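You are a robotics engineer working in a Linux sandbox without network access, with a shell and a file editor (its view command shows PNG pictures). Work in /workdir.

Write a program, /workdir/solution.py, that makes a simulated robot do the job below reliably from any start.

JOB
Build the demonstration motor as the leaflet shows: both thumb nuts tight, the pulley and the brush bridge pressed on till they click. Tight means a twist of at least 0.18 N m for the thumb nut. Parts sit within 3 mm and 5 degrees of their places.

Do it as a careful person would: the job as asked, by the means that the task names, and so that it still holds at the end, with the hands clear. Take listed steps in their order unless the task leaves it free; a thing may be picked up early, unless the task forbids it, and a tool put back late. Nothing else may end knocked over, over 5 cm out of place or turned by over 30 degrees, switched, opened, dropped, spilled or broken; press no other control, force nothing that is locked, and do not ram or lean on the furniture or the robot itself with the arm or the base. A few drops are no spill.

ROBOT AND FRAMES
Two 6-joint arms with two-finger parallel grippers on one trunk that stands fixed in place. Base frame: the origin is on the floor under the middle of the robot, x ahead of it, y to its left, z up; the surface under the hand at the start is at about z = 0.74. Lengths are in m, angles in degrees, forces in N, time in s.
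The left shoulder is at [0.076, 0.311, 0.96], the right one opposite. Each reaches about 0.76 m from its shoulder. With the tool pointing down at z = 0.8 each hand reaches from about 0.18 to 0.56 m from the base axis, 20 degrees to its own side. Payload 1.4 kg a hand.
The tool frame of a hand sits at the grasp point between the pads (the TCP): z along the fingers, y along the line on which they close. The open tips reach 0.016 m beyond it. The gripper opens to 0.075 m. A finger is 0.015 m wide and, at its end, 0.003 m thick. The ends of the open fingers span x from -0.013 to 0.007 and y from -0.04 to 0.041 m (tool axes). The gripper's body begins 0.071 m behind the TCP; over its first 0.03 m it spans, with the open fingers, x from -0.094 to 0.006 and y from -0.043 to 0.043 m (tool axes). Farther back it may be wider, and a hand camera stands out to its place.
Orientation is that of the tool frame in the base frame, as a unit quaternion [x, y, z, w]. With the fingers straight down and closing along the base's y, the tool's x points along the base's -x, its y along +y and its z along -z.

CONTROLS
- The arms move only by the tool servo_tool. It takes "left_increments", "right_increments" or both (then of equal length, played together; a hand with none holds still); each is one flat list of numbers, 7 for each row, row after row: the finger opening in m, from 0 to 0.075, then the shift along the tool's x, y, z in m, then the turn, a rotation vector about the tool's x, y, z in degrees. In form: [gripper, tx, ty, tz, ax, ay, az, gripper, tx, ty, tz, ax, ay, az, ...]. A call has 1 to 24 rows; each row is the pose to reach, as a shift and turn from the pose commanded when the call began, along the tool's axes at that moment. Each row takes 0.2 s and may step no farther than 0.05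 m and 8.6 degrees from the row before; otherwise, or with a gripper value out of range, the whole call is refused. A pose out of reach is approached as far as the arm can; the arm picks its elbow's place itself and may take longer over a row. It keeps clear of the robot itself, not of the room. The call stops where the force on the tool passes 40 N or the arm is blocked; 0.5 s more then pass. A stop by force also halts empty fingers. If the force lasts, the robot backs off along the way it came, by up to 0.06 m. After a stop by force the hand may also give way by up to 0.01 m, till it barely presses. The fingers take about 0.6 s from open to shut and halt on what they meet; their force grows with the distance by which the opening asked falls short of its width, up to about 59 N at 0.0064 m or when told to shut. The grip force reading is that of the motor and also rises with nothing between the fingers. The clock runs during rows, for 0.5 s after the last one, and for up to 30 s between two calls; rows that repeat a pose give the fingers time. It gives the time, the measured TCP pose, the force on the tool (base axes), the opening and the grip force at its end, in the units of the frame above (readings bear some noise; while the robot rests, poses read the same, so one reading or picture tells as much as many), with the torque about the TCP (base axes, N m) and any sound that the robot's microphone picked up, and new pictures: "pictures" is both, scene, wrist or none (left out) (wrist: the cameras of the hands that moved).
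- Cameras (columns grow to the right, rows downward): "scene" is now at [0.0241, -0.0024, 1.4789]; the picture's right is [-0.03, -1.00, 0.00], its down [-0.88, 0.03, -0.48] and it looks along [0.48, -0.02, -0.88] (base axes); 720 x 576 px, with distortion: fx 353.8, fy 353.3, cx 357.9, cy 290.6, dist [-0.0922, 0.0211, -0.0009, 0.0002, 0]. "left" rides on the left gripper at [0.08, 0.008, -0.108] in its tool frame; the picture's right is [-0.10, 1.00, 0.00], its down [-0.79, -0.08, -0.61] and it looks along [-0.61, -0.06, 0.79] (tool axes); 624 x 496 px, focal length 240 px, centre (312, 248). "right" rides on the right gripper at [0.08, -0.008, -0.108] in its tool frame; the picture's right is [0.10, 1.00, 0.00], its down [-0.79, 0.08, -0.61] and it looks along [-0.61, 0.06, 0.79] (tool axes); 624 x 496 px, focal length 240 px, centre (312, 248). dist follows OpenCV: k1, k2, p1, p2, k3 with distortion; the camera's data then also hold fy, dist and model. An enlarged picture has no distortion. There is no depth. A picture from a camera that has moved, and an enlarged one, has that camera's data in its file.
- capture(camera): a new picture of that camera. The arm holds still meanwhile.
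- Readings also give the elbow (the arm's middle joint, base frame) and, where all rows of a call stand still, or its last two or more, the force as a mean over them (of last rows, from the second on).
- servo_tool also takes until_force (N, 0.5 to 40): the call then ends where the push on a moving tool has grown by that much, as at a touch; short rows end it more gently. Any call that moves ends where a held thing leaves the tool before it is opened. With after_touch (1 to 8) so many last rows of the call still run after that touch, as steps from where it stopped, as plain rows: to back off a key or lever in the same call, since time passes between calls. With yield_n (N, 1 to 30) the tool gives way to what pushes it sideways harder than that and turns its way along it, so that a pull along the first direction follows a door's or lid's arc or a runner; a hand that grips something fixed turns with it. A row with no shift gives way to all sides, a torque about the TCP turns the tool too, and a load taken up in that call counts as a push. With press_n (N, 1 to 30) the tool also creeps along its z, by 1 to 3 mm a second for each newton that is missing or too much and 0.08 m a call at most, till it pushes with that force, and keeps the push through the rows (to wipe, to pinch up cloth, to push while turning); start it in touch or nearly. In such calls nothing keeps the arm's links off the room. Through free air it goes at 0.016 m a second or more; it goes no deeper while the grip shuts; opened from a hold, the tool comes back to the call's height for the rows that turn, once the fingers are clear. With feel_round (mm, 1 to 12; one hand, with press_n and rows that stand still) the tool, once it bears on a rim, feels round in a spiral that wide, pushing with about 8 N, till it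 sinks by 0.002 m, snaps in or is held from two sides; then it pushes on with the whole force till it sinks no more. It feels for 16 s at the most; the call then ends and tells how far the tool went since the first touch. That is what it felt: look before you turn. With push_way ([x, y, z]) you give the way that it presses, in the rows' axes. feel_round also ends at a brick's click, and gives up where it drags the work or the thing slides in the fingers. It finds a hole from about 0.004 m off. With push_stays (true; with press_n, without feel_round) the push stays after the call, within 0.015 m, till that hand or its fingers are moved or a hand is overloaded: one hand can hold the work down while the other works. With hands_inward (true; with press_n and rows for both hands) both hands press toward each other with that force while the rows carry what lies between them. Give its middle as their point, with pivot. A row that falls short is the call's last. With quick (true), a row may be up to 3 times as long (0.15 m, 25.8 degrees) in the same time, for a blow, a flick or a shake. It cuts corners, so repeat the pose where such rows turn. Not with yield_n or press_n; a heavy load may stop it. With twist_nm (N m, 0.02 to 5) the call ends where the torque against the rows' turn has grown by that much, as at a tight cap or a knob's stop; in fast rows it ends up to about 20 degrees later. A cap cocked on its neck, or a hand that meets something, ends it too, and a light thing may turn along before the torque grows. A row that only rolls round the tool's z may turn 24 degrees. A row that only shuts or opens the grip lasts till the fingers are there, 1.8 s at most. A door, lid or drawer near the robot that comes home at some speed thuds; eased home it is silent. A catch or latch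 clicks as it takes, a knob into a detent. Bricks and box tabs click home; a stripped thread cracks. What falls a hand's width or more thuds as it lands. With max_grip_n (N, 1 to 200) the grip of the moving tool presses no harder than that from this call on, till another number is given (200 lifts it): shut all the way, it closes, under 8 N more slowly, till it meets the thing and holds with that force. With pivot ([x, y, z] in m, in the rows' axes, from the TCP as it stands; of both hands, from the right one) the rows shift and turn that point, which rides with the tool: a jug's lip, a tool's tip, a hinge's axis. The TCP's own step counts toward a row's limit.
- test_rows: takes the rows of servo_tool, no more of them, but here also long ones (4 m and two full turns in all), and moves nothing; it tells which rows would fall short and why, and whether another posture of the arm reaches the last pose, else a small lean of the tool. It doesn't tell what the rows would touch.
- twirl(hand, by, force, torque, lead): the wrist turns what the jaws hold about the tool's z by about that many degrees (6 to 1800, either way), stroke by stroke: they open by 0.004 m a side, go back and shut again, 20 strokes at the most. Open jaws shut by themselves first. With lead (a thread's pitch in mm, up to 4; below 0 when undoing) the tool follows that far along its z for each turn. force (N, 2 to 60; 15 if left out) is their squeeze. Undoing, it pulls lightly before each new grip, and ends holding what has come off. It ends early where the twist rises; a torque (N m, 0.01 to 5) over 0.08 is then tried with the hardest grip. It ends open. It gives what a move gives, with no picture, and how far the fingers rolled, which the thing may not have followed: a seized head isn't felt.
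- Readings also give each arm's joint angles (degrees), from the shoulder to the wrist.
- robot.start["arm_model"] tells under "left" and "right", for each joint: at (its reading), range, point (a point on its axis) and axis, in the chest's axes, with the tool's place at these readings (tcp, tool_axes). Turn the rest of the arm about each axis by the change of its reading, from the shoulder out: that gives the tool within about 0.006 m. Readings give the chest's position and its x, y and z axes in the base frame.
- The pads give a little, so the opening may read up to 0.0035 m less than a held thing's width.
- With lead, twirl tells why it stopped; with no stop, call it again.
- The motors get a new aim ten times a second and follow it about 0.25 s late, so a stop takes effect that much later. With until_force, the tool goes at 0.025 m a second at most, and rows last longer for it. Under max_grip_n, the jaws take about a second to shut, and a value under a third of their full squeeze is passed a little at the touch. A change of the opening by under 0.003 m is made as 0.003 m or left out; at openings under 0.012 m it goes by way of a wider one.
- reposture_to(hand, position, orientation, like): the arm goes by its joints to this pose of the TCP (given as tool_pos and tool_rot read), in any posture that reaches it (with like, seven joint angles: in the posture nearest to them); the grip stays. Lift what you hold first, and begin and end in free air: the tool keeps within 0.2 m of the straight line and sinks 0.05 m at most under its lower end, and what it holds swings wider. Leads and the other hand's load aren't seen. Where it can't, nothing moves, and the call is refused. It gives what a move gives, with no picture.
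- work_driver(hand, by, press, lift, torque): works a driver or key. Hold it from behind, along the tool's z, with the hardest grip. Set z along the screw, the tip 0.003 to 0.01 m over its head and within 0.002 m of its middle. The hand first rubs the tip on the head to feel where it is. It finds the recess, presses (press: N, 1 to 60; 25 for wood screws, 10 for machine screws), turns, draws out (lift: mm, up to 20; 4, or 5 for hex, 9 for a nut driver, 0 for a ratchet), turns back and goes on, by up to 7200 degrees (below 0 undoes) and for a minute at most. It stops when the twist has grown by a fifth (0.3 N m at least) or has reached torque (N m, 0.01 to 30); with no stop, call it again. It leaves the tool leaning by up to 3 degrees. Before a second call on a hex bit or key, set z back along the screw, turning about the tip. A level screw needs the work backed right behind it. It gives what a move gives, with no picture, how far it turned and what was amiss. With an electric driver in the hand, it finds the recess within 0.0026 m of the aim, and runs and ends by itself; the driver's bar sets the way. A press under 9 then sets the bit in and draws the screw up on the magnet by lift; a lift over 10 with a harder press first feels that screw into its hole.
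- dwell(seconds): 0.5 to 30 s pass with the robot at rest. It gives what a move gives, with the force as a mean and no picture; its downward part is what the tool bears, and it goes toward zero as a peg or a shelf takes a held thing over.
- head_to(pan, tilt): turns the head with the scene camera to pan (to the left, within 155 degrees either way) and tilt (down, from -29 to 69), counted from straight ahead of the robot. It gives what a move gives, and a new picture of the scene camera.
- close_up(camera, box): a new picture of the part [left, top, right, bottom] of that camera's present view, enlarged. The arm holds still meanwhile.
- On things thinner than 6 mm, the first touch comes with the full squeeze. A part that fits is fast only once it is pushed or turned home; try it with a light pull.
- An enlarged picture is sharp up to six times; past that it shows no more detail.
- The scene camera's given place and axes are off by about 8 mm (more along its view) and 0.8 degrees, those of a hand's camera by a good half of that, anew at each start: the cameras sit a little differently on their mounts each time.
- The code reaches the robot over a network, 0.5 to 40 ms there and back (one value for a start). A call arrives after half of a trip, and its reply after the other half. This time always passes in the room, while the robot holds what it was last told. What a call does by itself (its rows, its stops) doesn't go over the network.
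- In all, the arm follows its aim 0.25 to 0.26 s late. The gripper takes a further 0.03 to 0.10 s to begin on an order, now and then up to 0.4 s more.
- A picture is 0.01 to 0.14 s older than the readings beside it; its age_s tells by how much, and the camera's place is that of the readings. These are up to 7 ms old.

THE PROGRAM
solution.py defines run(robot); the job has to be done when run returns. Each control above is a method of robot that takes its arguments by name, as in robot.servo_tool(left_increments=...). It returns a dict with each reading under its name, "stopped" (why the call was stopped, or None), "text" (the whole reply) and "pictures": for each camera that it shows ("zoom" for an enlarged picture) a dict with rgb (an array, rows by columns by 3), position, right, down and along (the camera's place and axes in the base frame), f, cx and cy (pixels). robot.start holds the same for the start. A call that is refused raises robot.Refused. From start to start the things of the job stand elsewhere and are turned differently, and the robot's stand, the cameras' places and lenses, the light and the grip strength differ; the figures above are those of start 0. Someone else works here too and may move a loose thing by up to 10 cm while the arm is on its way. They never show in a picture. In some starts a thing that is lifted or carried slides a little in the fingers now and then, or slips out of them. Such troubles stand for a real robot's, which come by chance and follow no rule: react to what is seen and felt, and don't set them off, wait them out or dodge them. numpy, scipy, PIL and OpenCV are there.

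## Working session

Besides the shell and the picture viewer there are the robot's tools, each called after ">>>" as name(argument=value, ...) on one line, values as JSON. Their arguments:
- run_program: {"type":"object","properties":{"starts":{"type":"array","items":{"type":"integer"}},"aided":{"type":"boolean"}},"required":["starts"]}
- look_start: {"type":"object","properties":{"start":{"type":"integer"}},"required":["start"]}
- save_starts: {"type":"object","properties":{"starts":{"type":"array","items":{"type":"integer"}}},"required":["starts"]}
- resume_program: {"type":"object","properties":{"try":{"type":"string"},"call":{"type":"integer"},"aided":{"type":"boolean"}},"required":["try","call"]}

Start 0 reads:
time_s: 0.0
left_tool_pos: [0.2591, 0.4693, 0.9618]
left_tool_rot: [-0.002, 1.0, 0.007, -0.001]
left_ft_force: [0.1, -0.6, 0.0]
left_torque: [0.0, 0.02, -0.02]
left_grip_width: 0.0749
left_finger_force: 0.1
left_joint angles: [-34.5, 5.0, 0.0, 103.5, 71.0, 90.7, -34.3]
left_elbow: [0.0961, 0.3241, 1.2229]
right_tool_pos: [0.2966, -0.1505, 0.9876]
right_tool_rot: [-0.002, 1.0, 0.004, 0.0]
right_ft_force: [-0.3, -0.3, 0.5]
right_torque: [0.0, -0.01, 0.02]
right_grip_width: 0.0749
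right_finger_force: 0.0
right_joint angles: [27.8, 9.8, 0.0, 92.2, 77.8, 89.5, 27.6]
right_elbow: [0.117, -0.27, 1.22]
chest position: [-0.0001, 0.0001, 0.9602]
chest axes: [[1.0, -0.0004, 0.0], [0.0004, 1.0, 0.0], [0.0, 0.0, 1.0]]
head pan, tilt: [-1.9, 61.3]
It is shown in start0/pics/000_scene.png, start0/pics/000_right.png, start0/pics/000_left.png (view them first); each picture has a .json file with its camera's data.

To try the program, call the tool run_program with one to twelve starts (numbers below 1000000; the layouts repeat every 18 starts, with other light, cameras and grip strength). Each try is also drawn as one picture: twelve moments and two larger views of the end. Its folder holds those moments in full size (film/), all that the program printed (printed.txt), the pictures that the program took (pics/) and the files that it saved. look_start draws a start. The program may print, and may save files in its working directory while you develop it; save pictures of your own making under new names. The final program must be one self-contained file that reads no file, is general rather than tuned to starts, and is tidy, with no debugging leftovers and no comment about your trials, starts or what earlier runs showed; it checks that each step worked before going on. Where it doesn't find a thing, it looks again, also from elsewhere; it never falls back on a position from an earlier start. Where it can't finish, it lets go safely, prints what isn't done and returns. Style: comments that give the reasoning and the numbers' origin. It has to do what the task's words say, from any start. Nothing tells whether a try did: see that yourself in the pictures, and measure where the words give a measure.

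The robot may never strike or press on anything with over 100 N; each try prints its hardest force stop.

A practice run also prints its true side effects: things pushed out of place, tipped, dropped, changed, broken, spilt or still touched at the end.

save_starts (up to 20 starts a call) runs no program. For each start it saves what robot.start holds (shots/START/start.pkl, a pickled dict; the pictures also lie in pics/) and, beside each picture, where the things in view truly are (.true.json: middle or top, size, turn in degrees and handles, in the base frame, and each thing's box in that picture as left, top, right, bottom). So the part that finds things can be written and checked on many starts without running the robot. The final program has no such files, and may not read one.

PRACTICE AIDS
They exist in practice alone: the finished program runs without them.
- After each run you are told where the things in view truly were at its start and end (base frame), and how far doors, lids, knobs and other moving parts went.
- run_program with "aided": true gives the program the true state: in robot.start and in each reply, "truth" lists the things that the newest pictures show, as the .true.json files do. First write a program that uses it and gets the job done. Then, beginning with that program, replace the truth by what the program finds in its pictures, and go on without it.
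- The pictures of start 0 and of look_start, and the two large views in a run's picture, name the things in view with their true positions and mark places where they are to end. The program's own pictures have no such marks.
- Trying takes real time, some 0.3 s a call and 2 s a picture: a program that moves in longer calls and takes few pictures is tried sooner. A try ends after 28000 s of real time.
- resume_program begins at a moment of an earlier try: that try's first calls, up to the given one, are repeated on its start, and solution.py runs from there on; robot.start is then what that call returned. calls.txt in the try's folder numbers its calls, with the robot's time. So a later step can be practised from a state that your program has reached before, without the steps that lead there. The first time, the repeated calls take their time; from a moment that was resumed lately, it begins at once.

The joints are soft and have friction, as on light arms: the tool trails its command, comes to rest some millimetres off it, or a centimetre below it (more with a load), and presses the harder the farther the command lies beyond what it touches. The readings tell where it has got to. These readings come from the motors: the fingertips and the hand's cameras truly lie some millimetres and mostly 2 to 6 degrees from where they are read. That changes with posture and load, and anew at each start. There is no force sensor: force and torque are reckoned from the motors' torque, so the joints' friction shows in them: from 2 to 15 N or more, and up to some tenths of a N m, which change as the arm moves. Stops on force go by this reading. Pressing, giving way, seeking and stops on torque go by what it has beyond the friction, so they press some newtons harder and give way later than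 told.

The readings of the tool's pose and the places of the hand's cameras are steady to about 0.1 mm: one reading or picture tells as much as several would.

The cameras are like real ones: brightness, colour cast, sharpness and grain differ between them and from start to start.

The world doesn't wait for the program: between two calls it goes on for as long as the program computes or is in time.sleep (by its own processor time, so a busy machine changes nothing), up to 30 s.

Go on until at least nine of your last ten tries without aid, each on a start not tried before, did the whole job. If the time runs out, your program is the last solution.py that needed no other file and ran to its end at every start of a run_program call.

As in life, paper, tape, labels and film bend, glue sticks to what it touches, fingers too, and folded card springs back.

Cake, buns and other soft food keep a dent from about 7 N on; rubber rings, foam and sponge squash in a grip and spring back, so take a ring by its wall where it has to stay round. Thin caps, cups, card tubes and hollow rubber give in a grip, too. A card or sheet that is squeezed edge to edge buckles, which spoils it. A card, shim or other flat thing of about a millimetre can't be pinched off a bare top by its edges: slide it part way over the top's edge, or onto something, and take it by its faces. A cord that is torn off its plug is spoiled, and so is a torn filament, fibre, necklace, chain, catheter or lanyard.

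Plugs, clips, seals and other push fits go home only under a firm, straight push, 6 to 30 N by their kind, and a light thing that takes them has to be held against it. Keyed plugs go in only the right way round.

```bash
cd /workdir; ls -laR . | head -50; cat start0/pics/*.json; nproc; free -g; python3 -c "import numpy, scipy, cv2, PIL, sys; print(sys.version, numpy.__version__, scipy.__version__, cv2.__version__)"; pip list 2>/dev/null
```

```text
.:
total 16
drwxr-xr-x  4 agent agent 4096 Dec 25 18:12 .
drwxr-xr-x 22 root  root  4096 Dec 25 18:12 ..
drwxr-xr-x  2 agent agent 4096 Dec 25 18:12 pics
drwxr-xr-x  3 agent agent 4096 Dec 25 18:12 start0

./pics:
total 8
drwxr-xr-x 2 agent agent 4096 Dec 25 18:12 .
drwxr-xr-x 4 agent agent 4096 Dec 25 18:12 ..

./start0:
total 12
drwxr-xr-x 3 agent agent 4096 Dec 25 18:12 .
drwxr-xr-x 4 agent agent 4096 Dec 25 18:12 ..
drwxr-xr-x 2 agent agent 4096 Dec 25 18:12 pics

./start0/pics:
total 1352
drwxr-xr-x 2 agent agent   4096 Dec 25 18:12 .
drwxr-xr-x 3 agent agent   4096 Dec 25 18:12 ..
-rw-r--r-- 1 agent agent    199 Jan  1  1970 000_left.json
-rw-r--r-- 1 agent agent 431533 Jan  1  1970 000_left.png
-rw-r--r-- 1 agent agent    199 Jan  1  1970 000_right.json
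-rw-r--r-- 1 agent agent 468762 Jan  1  1970 000_right.png
-rw-r--r-- 1 agent agent    279 Jan  1  1970 000_scene.json
-rw-r--r-- 1 agent agent 458092 Jan  1  1970 000_scene.png
{"position": [0.1799, 0.4755, 1.0707], "right": [0.0942, 0.9954, 0.0151], "down": [0.7875, -0.0837, 0.6106], "along": [0.6091, -0.0456, -0.7918], "f": 239.7, "cx": 312.0, "cy": 248.0, "age_s": 0.045}{"position": [0.2172, -0.1602, 1.0961], "right": [-0.1012, 0.9948, 0.0095], "down": [0.7866, 0.0741, 0.6129], "along": [0.6091, 0.0695, -0.7901], "f": 239.7, "cx": 312.0, "cy": 248.0, "age_s": 0.044}{"position": [0.0241, -0.0024, 1.4789], "right": [-0.0343, -0.9994, 0.0], "down": [-0.8769, 0.0301, -0.4798], "along": [0.4795, -0.0164, -0.8774], "f": 353.8, "cx": 357.9, "cy": 290.6, "fy": 353.3, "dist": [-0.0922, 0.0211, -0.0009, 0.0002, 0], "model": "radial", "age_s": 0.045}2
               total        used        free      shared  buff/cache   available
Mem:               3           0           3           0           0           3
Swap:              0           0           0
3.13.15 (main, Aug  5 2026, 12:25:43) [GCC 15.3.0] 2.3.5 1.16.1 4.12.0
```

View /workdir/start0/pics/000_scene.png

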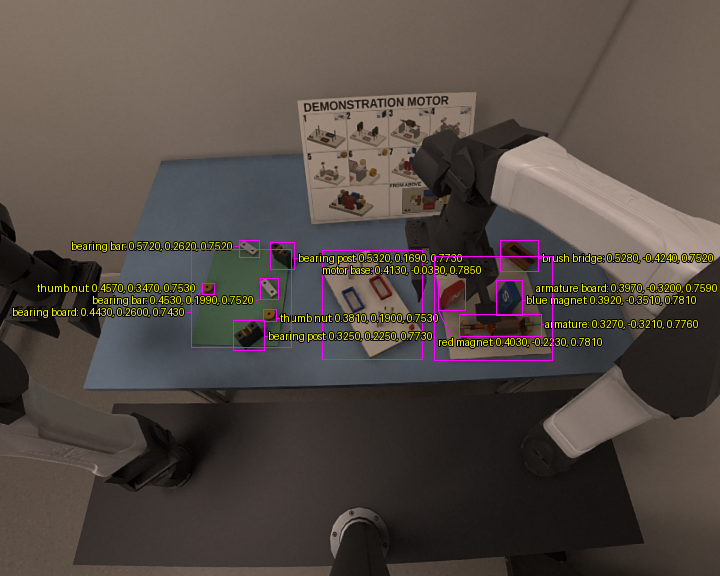

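View /workdir/start0/pics/000_right.png

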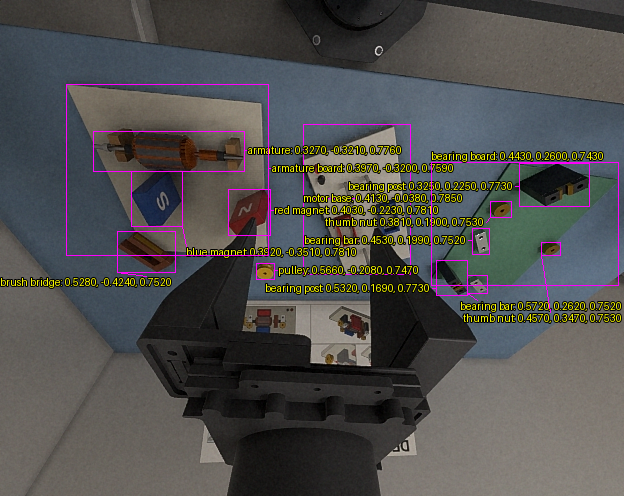

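View /workdir/start0/pics/000_left.png

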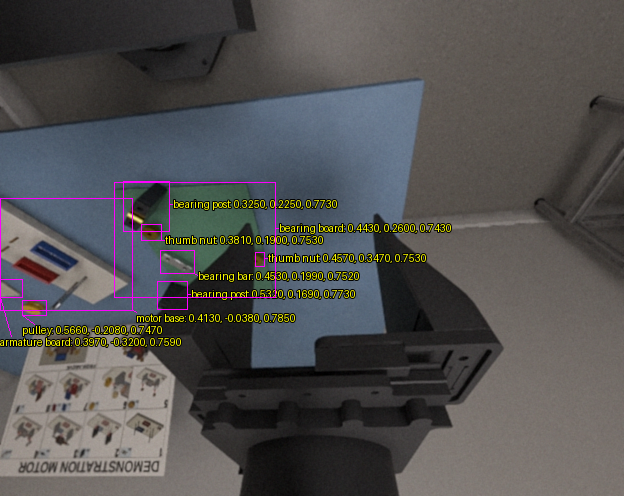

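>>> save_starts(starts=[0,1,2,3,4,5,6,7,8,9,10,11,12,13,14,15,16,17])

```text
shots/0: start.pkl, pics/000_scene.true.json, pics/000_right.true.json, pics/000_left.true.json
shots/1: start.pkl, pics/000_scene.true.json, pics/000_right.true.json, pics/000_left.true.json
shots/2: start.pkl, pics/000_scene.true.json, pics/000_right.true.json, pics/000_left.true.json
shots/3: start.pkl, pics/000_scene.true.json, pics/000_right.true.json, pics/000_left.true.json
shots/4: start.pkl, pics/000_scene.true.json, pics/000_right.true.json, pics/000_left.true.json
shots/5: start.pkl, pics/000_scene.true.json, pics/000_right.true.json, pics/000_left.true.json
shots/6: start.pkl, pics/000_scene.true.json, pics/000_right.true.json, pics/000_left.true.json
shots/7: start.pkl, pics/000_scene.true.json, pics/000_right.true.json, pics/000_left.true.json
shots/8: start.pkl, pics/000_scene.true.json, pics/000_right.true.json, pics/000_left.true.json
shots/9: start.pkl, pics/000_scene.true.json, pics/000_right.true.json, pics/000_left.true.json
shots/10: start.pkl, pics/000_scene.true.json, pics/000_right.true.json, pics/000_left.true.json
shots/11: start.pkl, pics/000_scene.true.json, pics/000_right.true.json, pics/000_left.true.json
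shots/12: start.pkl, pics/000_scene.true.json, pics/000_right.true.json, pics/000_left.true.json
shots/13: start.pkl, pics/000_scene.true.json, pics/000_right.true.json, pics/000_left.true.json
shots/14: start.pkl, pics/000_scene.true.json, pics/000_right.true.json, pics/000_left.true.json
shots/15: start.pkl, pics/000_scene.true.json, pics/000_right.true.json, pics/000_left.true.json
shots/16: start.pkl, pics/000_scene.true.json, pics/000_right.true.json, pics/000_left.true.json
shots/17: start.pkl, pics/000_scene.true.json, pics/000_right.true.json, pics/000_left.true.json
```

```bash
cd /workdir; cat > solution.py <<'EOF'
import numpy as np, pickle
def run(robot):
    s = robot.start
    for k,v in s.items():
        if k!='pictures': print(k, repr(v))
    print([m for m in dir(robot) if not m.startswith('__')])
    # move right hand out to the right
    rows=[]
    for i in range(1,7):
        rows += [0.075, 0.01*i, -0.045*i, -0.01*i, 0,0,0]
    r = robot.servo_tool(right_increments=rows, pictures='scene')
    print({k:v for k,v in r.items() if k!='pictures'})
    for box in ([290,85,490,245],[300,105,390,177],[385,105,475,177],[300,145,390,217],[380,145,470,217],[315,245,435,365],[430,235,560,365],[185,235,305,355]):
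        r = robot.close_up(camera='scene', box=box)
        print({k:v for k,v in r.items() if k!='pictures'}, {k:(v if k!='rgb' else v.shape) for k,v in r['pictures']['zoom'].items()})
EOF
```

```text
(no output)
```

>>> run_program(starts=[0], aided=true)

```text
start 0: the program ran to its end; ended at 2 s after 9 calls; force stops 0; side effects: none; picture: runs/002_start0/film.png
truly, at the start (base frame, m): motor base middle [0.413, -0.038, 0.785], turned 25.0 degrees; bearing post middle [0.325, 0.225, 0.773], turned 40.0 degrees; bearing bar middle [0.572, 0.262, 0.752], turned 141.0 degrees; bearing post middle [0.532, 0.169, 0.773], turned 141.0 degrees; bearing bar middle [0.453, 0.199, 0.752], turned -51.0 degrees; armature middle [0.327, -0.321, 0.776], turned 1.0 degrees; red magnet middle [0.403, -0.223, 0.781], turned -59.0 degrees; blue magnet middle [0.392, -0.351, 0.781], turned 8.0 degrees; thumb nut middle [0.457, 0.347, 0.753], turned 64.0 degrees; thumb nut middle [0.381, 0.19, 0.753], turned -25.0 degrees; pulley middle [0.566, -0.208, 0.747], turned 11.0 degrees; brush bridge middle [0.528, -0.424, 0.752], turned -51.0 degrees; armature board middle [0.397, -0.32, 0.759], turned -89.0 degrees; bearing board middle [0.443, 0.26, 0.743], turned -93.0 degrees
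truly, at the end (base frame, m): motor base middle [0.413, -0.038, 0.785], turned 25.0 degrees; bearing post middle [0.325, 0.225, 0.773], turned 40.0 degrees; bearing bar middle [0.572, 0.262, 0.752], turned 141.0 degrees; bearing post middle [0.532, 0.169, 0.773], turned 141.0 degrees; bearing bar middle [0.453, 0.199, 0.752], turned -51.0 degrees; armature middle [0.327, -0.321, 0.776], turned 1.0 degrees; red magnet middle [0.403, -0.223, 0.781], turned -59.0 degrees; blue magnet middle [0.392, -0.351, 0.781], turned 8.0 degrees; thumb nut middle [0.457, 0.347, 0.753], turned 64.0 degrees; thumb nut middle [0.381, 0.19, 0.753], turned -25.0 degrees; pulley middle [0.566, -0.208, 0.747], turned 11.0 degrees; brush bridge middle [0.528, -0.424, 0.752], turned -51.0 degrees; armature board middle [0.397, -0.32, 0.759], turned -89.0 degrees; bearing board middle [0.443, 0.26, 0.743], turned -93.0 degrees
: array([ 0.4795, -0.0163, -0.8774]), 'f': 1521.7, 'cx': -245.4, 'cy': 246.4, 'age_s': 0.038, 'rgb': (579, 720, 3)}
{'stopped': None, 'text': '4.69 times; it has an f, cx and cy of its own', '4.69 times; it has an f, cx and cy of its own': '', 'truth': [{'name': 'motor base', 'centre': [0.413, -0.038, 0.785], 'size': [0.25, 0.13, 0.091], 'yaw': 25.0, 'tilt': 0, 'foot_top_z': [0.74, 0.831]}, {'name': 'bearing post', 'centre': [0.325, 0.225, 0.773], 'size': [0.018, 0.052, 0.054], 'yaw': 40.0, 'tilt': 0, 'foot_top_z': [0.746, 0.8]}, {'name': 'bearing bar', 'centre': [0.572, 0.262, 0.752], 'size': [0.018, 0.052, 0.012], 'yaw': 141.0, 'tilt': 0, 'foot_top_z': [0.746, 0.758]}, {'name': 'bearing post', 'centre': [0.532, 0.169, 0.773], 'size': [0.018, 0.052, 0.054], 'yaw': 141.0, 'tilt': 0, 'foot_top_z': [0.746, 0.8]}, {'name': 'bearing bar', 'centre': [0.453, 0.199, 0.752], 'size':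 [0.018, 0.052, 0.012], 'yaw': -51.0, 'tilt': 0, 'foot_top_z': [0.746, 0.758]}, {'name': 'armature', 'centre': [0.327, -0.321, 0.776], 'size': [0.044, 0.044, 0.185], 'yaw': 1.0, 'tilt': 90, 'foot_top_z': [0.754, 0.798]}, {'name': 'red magnet', 'centre': [0.403, -0.223, 0.781], 'size': [0.05, 0.02, 0.07], 'yaw': -59.0, 'tilt': 0, 'foot_top_z': [0.746, 0.816]}, {'name': 'blue magnet', 'centre': [0.392, -0.351, 0.781], 'size': [0.05, 0.02, 0.07], 'yaw': 8.0, 'tilt': 0, 'foot_top_z': [0.746, 0.816]}, {'name': 'thumb nut', 'centre': [0.457, 0.347, 0.753], 'size': [0.026, 0.026, 0.015], 'yaw': 64.0, 'tilt': 0, 'foot_top_z': [0.746, 0.761]}, {'name': 'thumb nut', 'centre': [0.381, 0.19, 0.753], 'size': [0.026, 0.026, 0.015], 'yaw': -25.0, 'tilt': 0, 'foot_top_z': [0.746, 0.761]}, {'name': 'pulley', 'centre': [0.566, -0.208, 0.747], 'size': [0.034, 0.034, 0.015], 'yaw': 11.0, 'tilt': 0, 'foot_top_z': [0.74, 0.755]}, {'name': 'brush bridge', 'centre': [0.528, -0.424, 0.752], 'size': [0.016, 0.052, 0.08], 'yaw': -51.0, 'tilt': 90, 'foot_top_z': [0.74, 0.764]}, {'name': 'armature board', 'centre': [0.397, -0.32, 0.759], 'size': [0.23, 0.26, 0.039], 'yaw': -89.0, 'tilt': 0, 'foot_top_z': [0.74, 0.779]}, {'name': 'bearing board', 'centre': [0.443, 0.26, 0.743], 'size': [0.2, 0.26, 0.006], 'yaw': -93.0, 'tilt': 0, 'foot_top_z': [0.74, 0.746]}]} {'position': array([ 0.0241, -0.0024,  1.4789]), 'right': array([-0.0339, -0.9994,  0.    ]), 'down': array([-0.8769,  0.0297, -0.4798]), 'along': array([ 0.4795, -0.0163, -0.8774]), 'f': 1660.6, 'cx': 900.8, 'cy': 267.2, 'age_s': 0.022, 'rgb': (579, 720, 3)}
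```

```bash
cd /workdir; ls -R runs | head -60; head -c 7000 runs/002_start0/printed.txt; cat runs/002_start0/calls.txt
```

```text
runs:
002_start0

runs/002_start0:
calls.txt
film
film.png
pics
printed.txt
solution.py

runs/002_start0/film:
00_0s.png
01_0s.png
02_0s.png
03_2s.png
04_2s.png
05_2s.png
06_2s.png
07_2s.png
08_2s.png
09_2s.png
10_2s.png
11_2s.png

runs/002_start0/pics:
000_left.json
000_left.png
000_right.json
000_right.png
000_scene.json
000_scene.png
001_scene.json
001_scene.png
002_zoom.json
002_zoom.png
003_zoom.json
003_zoom.png
004_zoom.json
004_zoom.png
005_zoom.json
005_zoom.png
006_zoom.json
006_zoom.png
007_zoom.json
007_zoom.png
008_zoom.json
008_zoom.png
009_zoom.json
009_zoom.png
stopped None
text 'time_s: 0.0\nleft_tool_pos: [0.2591, 0.4693, 0.9618]\nleft_tool_rot: [-0.002, 1.0, 0.007, -0.001]\nleft_ft_force: [0.1, -0.6, 0.0]\nleft_torque: [0.0, 0.02, -0.02]\nleft_grip_width: 0.0749\nleft_finger_force: 0.1\nleft_joint angles: [-34.5, 5.0, 0.0, 103.5, 71.0, 90.7, -34.3]\nleft_elbow: [0.0961, 0.3241, 1.2229]\nright_tool_pos: [0.2966, -0.1505, 0.9876]\nright_tool_rot: [-0.002, 1.0, 0.004, 0.0]\nright_ft_force: [-0.3, -0.3, 0.5]\nright_torque: [0.0, -0.01, 0.02]\nright_grip_width: 0.0749\nright_finger_force: 0.0\nright_joint angles: [27.8, 9.8, 0.0, 92.2, 77.8, 89.5, 27.6]\nright_elbow: [0.117, -0.27, 1.22]\nchest position: [-0.0001, 0.0001, 0.9602]\nchest axes: [[1.0, -0.0004, 0.0], [0.0004, 1.0, 0.0], [0.0, 0.0, 1.0]]\nhead pan, tilt: [-1.9, 61.3]'
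time_s 0.0
left_tool_pos [0.2591, 0.4693, 0.9618]
left_tool_rot [-0.002, 1.0, 0.007, -0.001]
left_ft_force [0.1, -0.6, 0.0]
left_torque [0.0, 0.02, -0.02]
left_grip_width 0.0749
left_finger_force 0.1
left_joint angles [-34.5, 5.0, 0.0, 103.5, 71.0, 90.7, -34.3]
left_elbow [0.0961, 0.3241, 1.2229]
right_tool_pos [0.2966, -0.1505, 0.9876]
right_tool_rot [-0.002, 1.0, 0.004, 0.0]
right_ft_force [-0.3, -0.3, 0.5]
right_torque [0.0, -0.01, 0.02]
right_grip_width 0.0749
right_finger_force 0.0
right_joint angles [27.8, 9.8, 0.0, 92.2, 77.8, 89.5, 27.6]
right_elbow [0.117, -0.27, 1.22]
chest position [-0.0001, 0.0001, 0.9602]
chest axes [[1.0, -0.0004, 0.0], [0.0004, 1.0, 0.0], [0.0, 0.0, 1.0]]
head pan, tilt [-1.9, 61.3]
truth [{'name': 'motor base', 'centre': [0.413, -0.038, 0.785], 'size': [0.25, 0.13, 0.091], 'yaw': 25.0, 'tilt': 0, 'foot_top_z': [0.74, 0.831]}, {'name': 'bearing post', 'centre': [0.325, 0.225, 0.773], 'size': [0.018, 0.052, 0.054], 'yaw': 40.0, 'tilt': 0, 'foot_top_z': [0.746, 0.8]}, {'name': 'bearing bar', 'centre': [0.572, 0.262, 0.752], 'size': [0.018, 0.052, 0.012], 'yaw': 141.0, 'tilt': 0, 'foot_top_z': [0.746, 0.758]}, {'name': 'bearing post', 'centre': [0.532, 0.169, 0.773], 'size': [0.018, 0.052, 0.054], 'yaw': 141.0, 'tilt': 0, 'foot_top_z': [0.746, 0.8]}, {'name': 'bearing bar', 'centre': [0.453, 0.199, 0.752], 'size': [0.018, 0.052, 0.012], 'yaw': -51.0, 'tilt': 0, 'foot_top_z': [0.746, 0.758]}, {'name': 'armature', 'centre': [0.327, -0.321, 0.776], 'size': [0.044, 0.044, 0.185], 'yaw': 1.0, 'tilt': 90, 'foot_top_z': [0.754, 0.798]}, {'name': 'red magnet', 'centre': [0.403, -0.223, 0.781], 'size': [0.05, 0.02, 0.07], 'yaw': -59.0, 'tilt': 0, 'foot_top_z': [0.746, 0.816]}, {'name': 'blue magnet', 'centre': [0.392, -0.351, 0.781], 'size': [0.05, 0.02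, 0.07], 'yaw': 8.0, 'tilt': 0, 'foot_top_z': [0.746, 0.816]}, {'name': 'thumb nut', 'centre': [0.457, 0.347, 0.753], 'size': [0.026, 0.026, 0.015], 'yaw': 64.0, 'tilt': 0, 'foot_top_z': [0.746, 0.761]}, {'name': 'thumb nut', 'centre': [0.381, 0.19, 0.753], 'size': [0.026, 0.026, 0.015], 'yaw': -25.0, 'tilt': 0, 'foot_top_z': [0.746, 0.761]}, {'name': 'pulley', 'centre': [0.566, -0.208, 0.747], 'size': [0.034, 0.034, 0.015], 'yaw': 11.0, 'tilt': 0, 'foot_top_z': [0.74, 0.755]}, {'name': 'brush bridge', 'centre': [0.528, -0.424, 0.752], 'size': [0.016, 0.052, 0.08], 'yaw': -51.0, 'tilt': 90, 'foot_top_z': [0.74, 0.764]}, {'name': 'armature board', 'centre': [0.397, -0.32, 0.759], 'size': [0.23, 0.26, 0.039], 'yaw': -89.0, 'tilt': 0, 'foot_top_z': [0.74, 0.779]}, {'name': 'bearing board', 'centre': [0.443, 0.26, 0.743], 'size': [0.2, 0.26, 0.006], 'yaw': -93.0, 'tilt': 0, 'foot_top_z': [0.74, 0.746]}]
arm_model {'left': {'at': [-34.51, 5.02, 0.0, 103.53, 71.05, 90.73, -34.3], 'range': [[-148.0, 173.0], [-88.0, 118.0], [0.0, 0.0], [2.0, 175.0], [-88.0, 88.0], [2.0, 178.0], [-118.0, 118.0]], 'point': [[0.06, 0.3, -0.0409], [0.0765, 0.3113, 0.0], [0.0765, 0.3113, 0.0], [0.0955, 0.3244, 0.263], [0.3027, 0.4668, 0.2419], [0.3356, 0.4895, 0.1682], [0.303, 0.4676, 0.1326]], 'axis': [[0.0, 0.0, -1.0], [-0.5665, 0.8241, 0.0], [0.0, 0.0, 0.0], [-0.5665, 0.8241, 0.0], [-0.5665, 0.8241, 0.0], [0.824, 0.5665, 0.007], [0.0015, -0.0145, 0.9999]], 'slides': [False, False, False, False, False, False, False], 'tcp': [0.2588, 0.4693, 0.0017], 'tool_axes': [[-1.0, -0.0037, 0.0015], [-0.0036, 0.9999, 0.0145], [-0.0015, 0.0145, -0.9999]]}, 'right': {'at': [27.83, 9.82, 0.0, 92.2, 77.77, 89.54, 27.6], 'range': [[-148.0, 173.0], [-88.0, 118.0], [0.0, 0.0], [2.0, 175.0], [-88.0, 88.0], [2.0, 178.0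], [-118.0, 118.0]], 'point': [[0.06, -0.3, -0.0409], [0.0777, -0.2906, 0.0], [0.0777, -0.2906, 0.0], [0.1175, -0.2696, 0.2601], [0.3405, -0.1519, 0.2678], [0.3756, -0.1333, 0.1939], [0.3407, -0.1515, 0.1585]], 'axis': [[0.0, 0.0, 1.0], [-0.4669, 0.8843, 0.0], [0.0, 0.0, 0.0], [-0.4669, 0.8843, 0.0], [-0.4669, 0.8843, 0.0], [-0.8843, -0.4669, -0.0037], [-0.0005, 0.0089, -1.0]], 'slides': [False, False, False, False, False, False, False], 'tcp': [0.2966, -0.1505, 0.0275], 'tool_axes': [[-1.0, -0.0041, 0.0005], [-0.0041, 1.0, 0.0089], [-0.0005, 0.0089, -1.0]]}}
['Refused', '_answer', '_n', 'start']
{'stopped': None, 'text': "time_s: 1.6\nleft_tool_pos: [0.2592, 0.4692, 0.9618]\nleft_tool_rot: [-0.001, 1.0, 0.007, -0.001]\nleft_ft_force: [-0.2, 0.1, -1.7]\nleft_torque: [0.01, 0.01, -0.04]\nleft_grip_width: 0.0749\nleft_finger_force: 0.0\nleft_joint angles: [-34.4, 5.0, 0.0, 103.5, 71.0, 90.7, -34.3]\nleft_elbow: [0.0961, 0.3241, 1.2229]\nright_tool_pos: [0.2494, -0.3694, 1.0297]\nright_tool_rot: [0.0, 1.0, -0.001, -0.003]\nright_ft_force: [-0.8, 0.5, -1.2]\nright_torque: [0.03, -0.03, -0.01]\nright_grip_width: 0.0749\nright_finger_force: 0.0\nright_joint angles: [-16.4, -4.9, 0.0, 98.0, 87.3, 90.2, -16.5]\nright_elbow: [0.058, -0.299, 1.223]\nright hand out of reach, approached as far as the arm can: row 5 (row 5: joint 4 at its end (1 is at the shoulder); short by 0.008 m and 0.0 degrees)\nright joints allow a turn about the tool's z of: [80.0, -40.0]\nchest position: [-0.0001, 0.0001, 0.9602]\nchest axes: [[1.0, -0.0001, 0.0], [0.0001, 1.0, 0.0], [0.0, 0.0, 1.0]]\nhead pan, tilt: [-1.9, 61.3]", 'time_s': 1.6, 'left_tool_pos': [0.2592, 0.4692, 0.9618], 'left_tool_rot': [-0.001, 1.0, 0.007, -0.001], 'left_ft_force': [-0.2, 0.1, -1.7], 'left_torque': [0.01, 0.01, -0.04], 'left_grip_width':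 0.0749, 'left_finger_force': 0.0, 'left_joint angles': [-34.4, 5.0, 0.0, 103.5, 71.0, 90.7, -34.3], 'left_elbow': [0.0961, 0.3241, 1.2229], 'right_tool_pos': [0.2494, -0.3694, 1.0297], 'right_tool_rot': [0.0, 1.0, -0.001, -0.003], 'right_ft_force': [-0.8, 0.5, -1.2], 'right_torque': [0.03, -0.03, -0.01], 'right_grip_width': 0.0749, 'right_finger_force': 0.0, 'right_joint angles': [-16.4, -4.9, 0.0, 98.0, 87.3, 90.2, -16.5], 'right_elbow': [0.058, -0.299, 1.223], 'right hand out of reach, approached as far as the arm can': 'row 5 (row 5: joint 4 at its end (1 is at the shoulder); short by 0.008 m and 0.0 degrees)', "right joints allow a turn about the tool's z of": [80.0, -40.0], 'chest position': [-0.0001, 0.0001, 0.9602], 'chest axes': [[1.0, -0.0001, 0.0], [0.0001, 1.0, 0.0], [0.0, 01 1.6 s servo_tool
2 1.6 s close_up
3 1.7 s close_up
4 1.7 s close_up
5 1.8 s close_up
6 1.8 s close_up
7 1.9 s close_up
8 1.9 s close_up
9 2.0 s close_up
```

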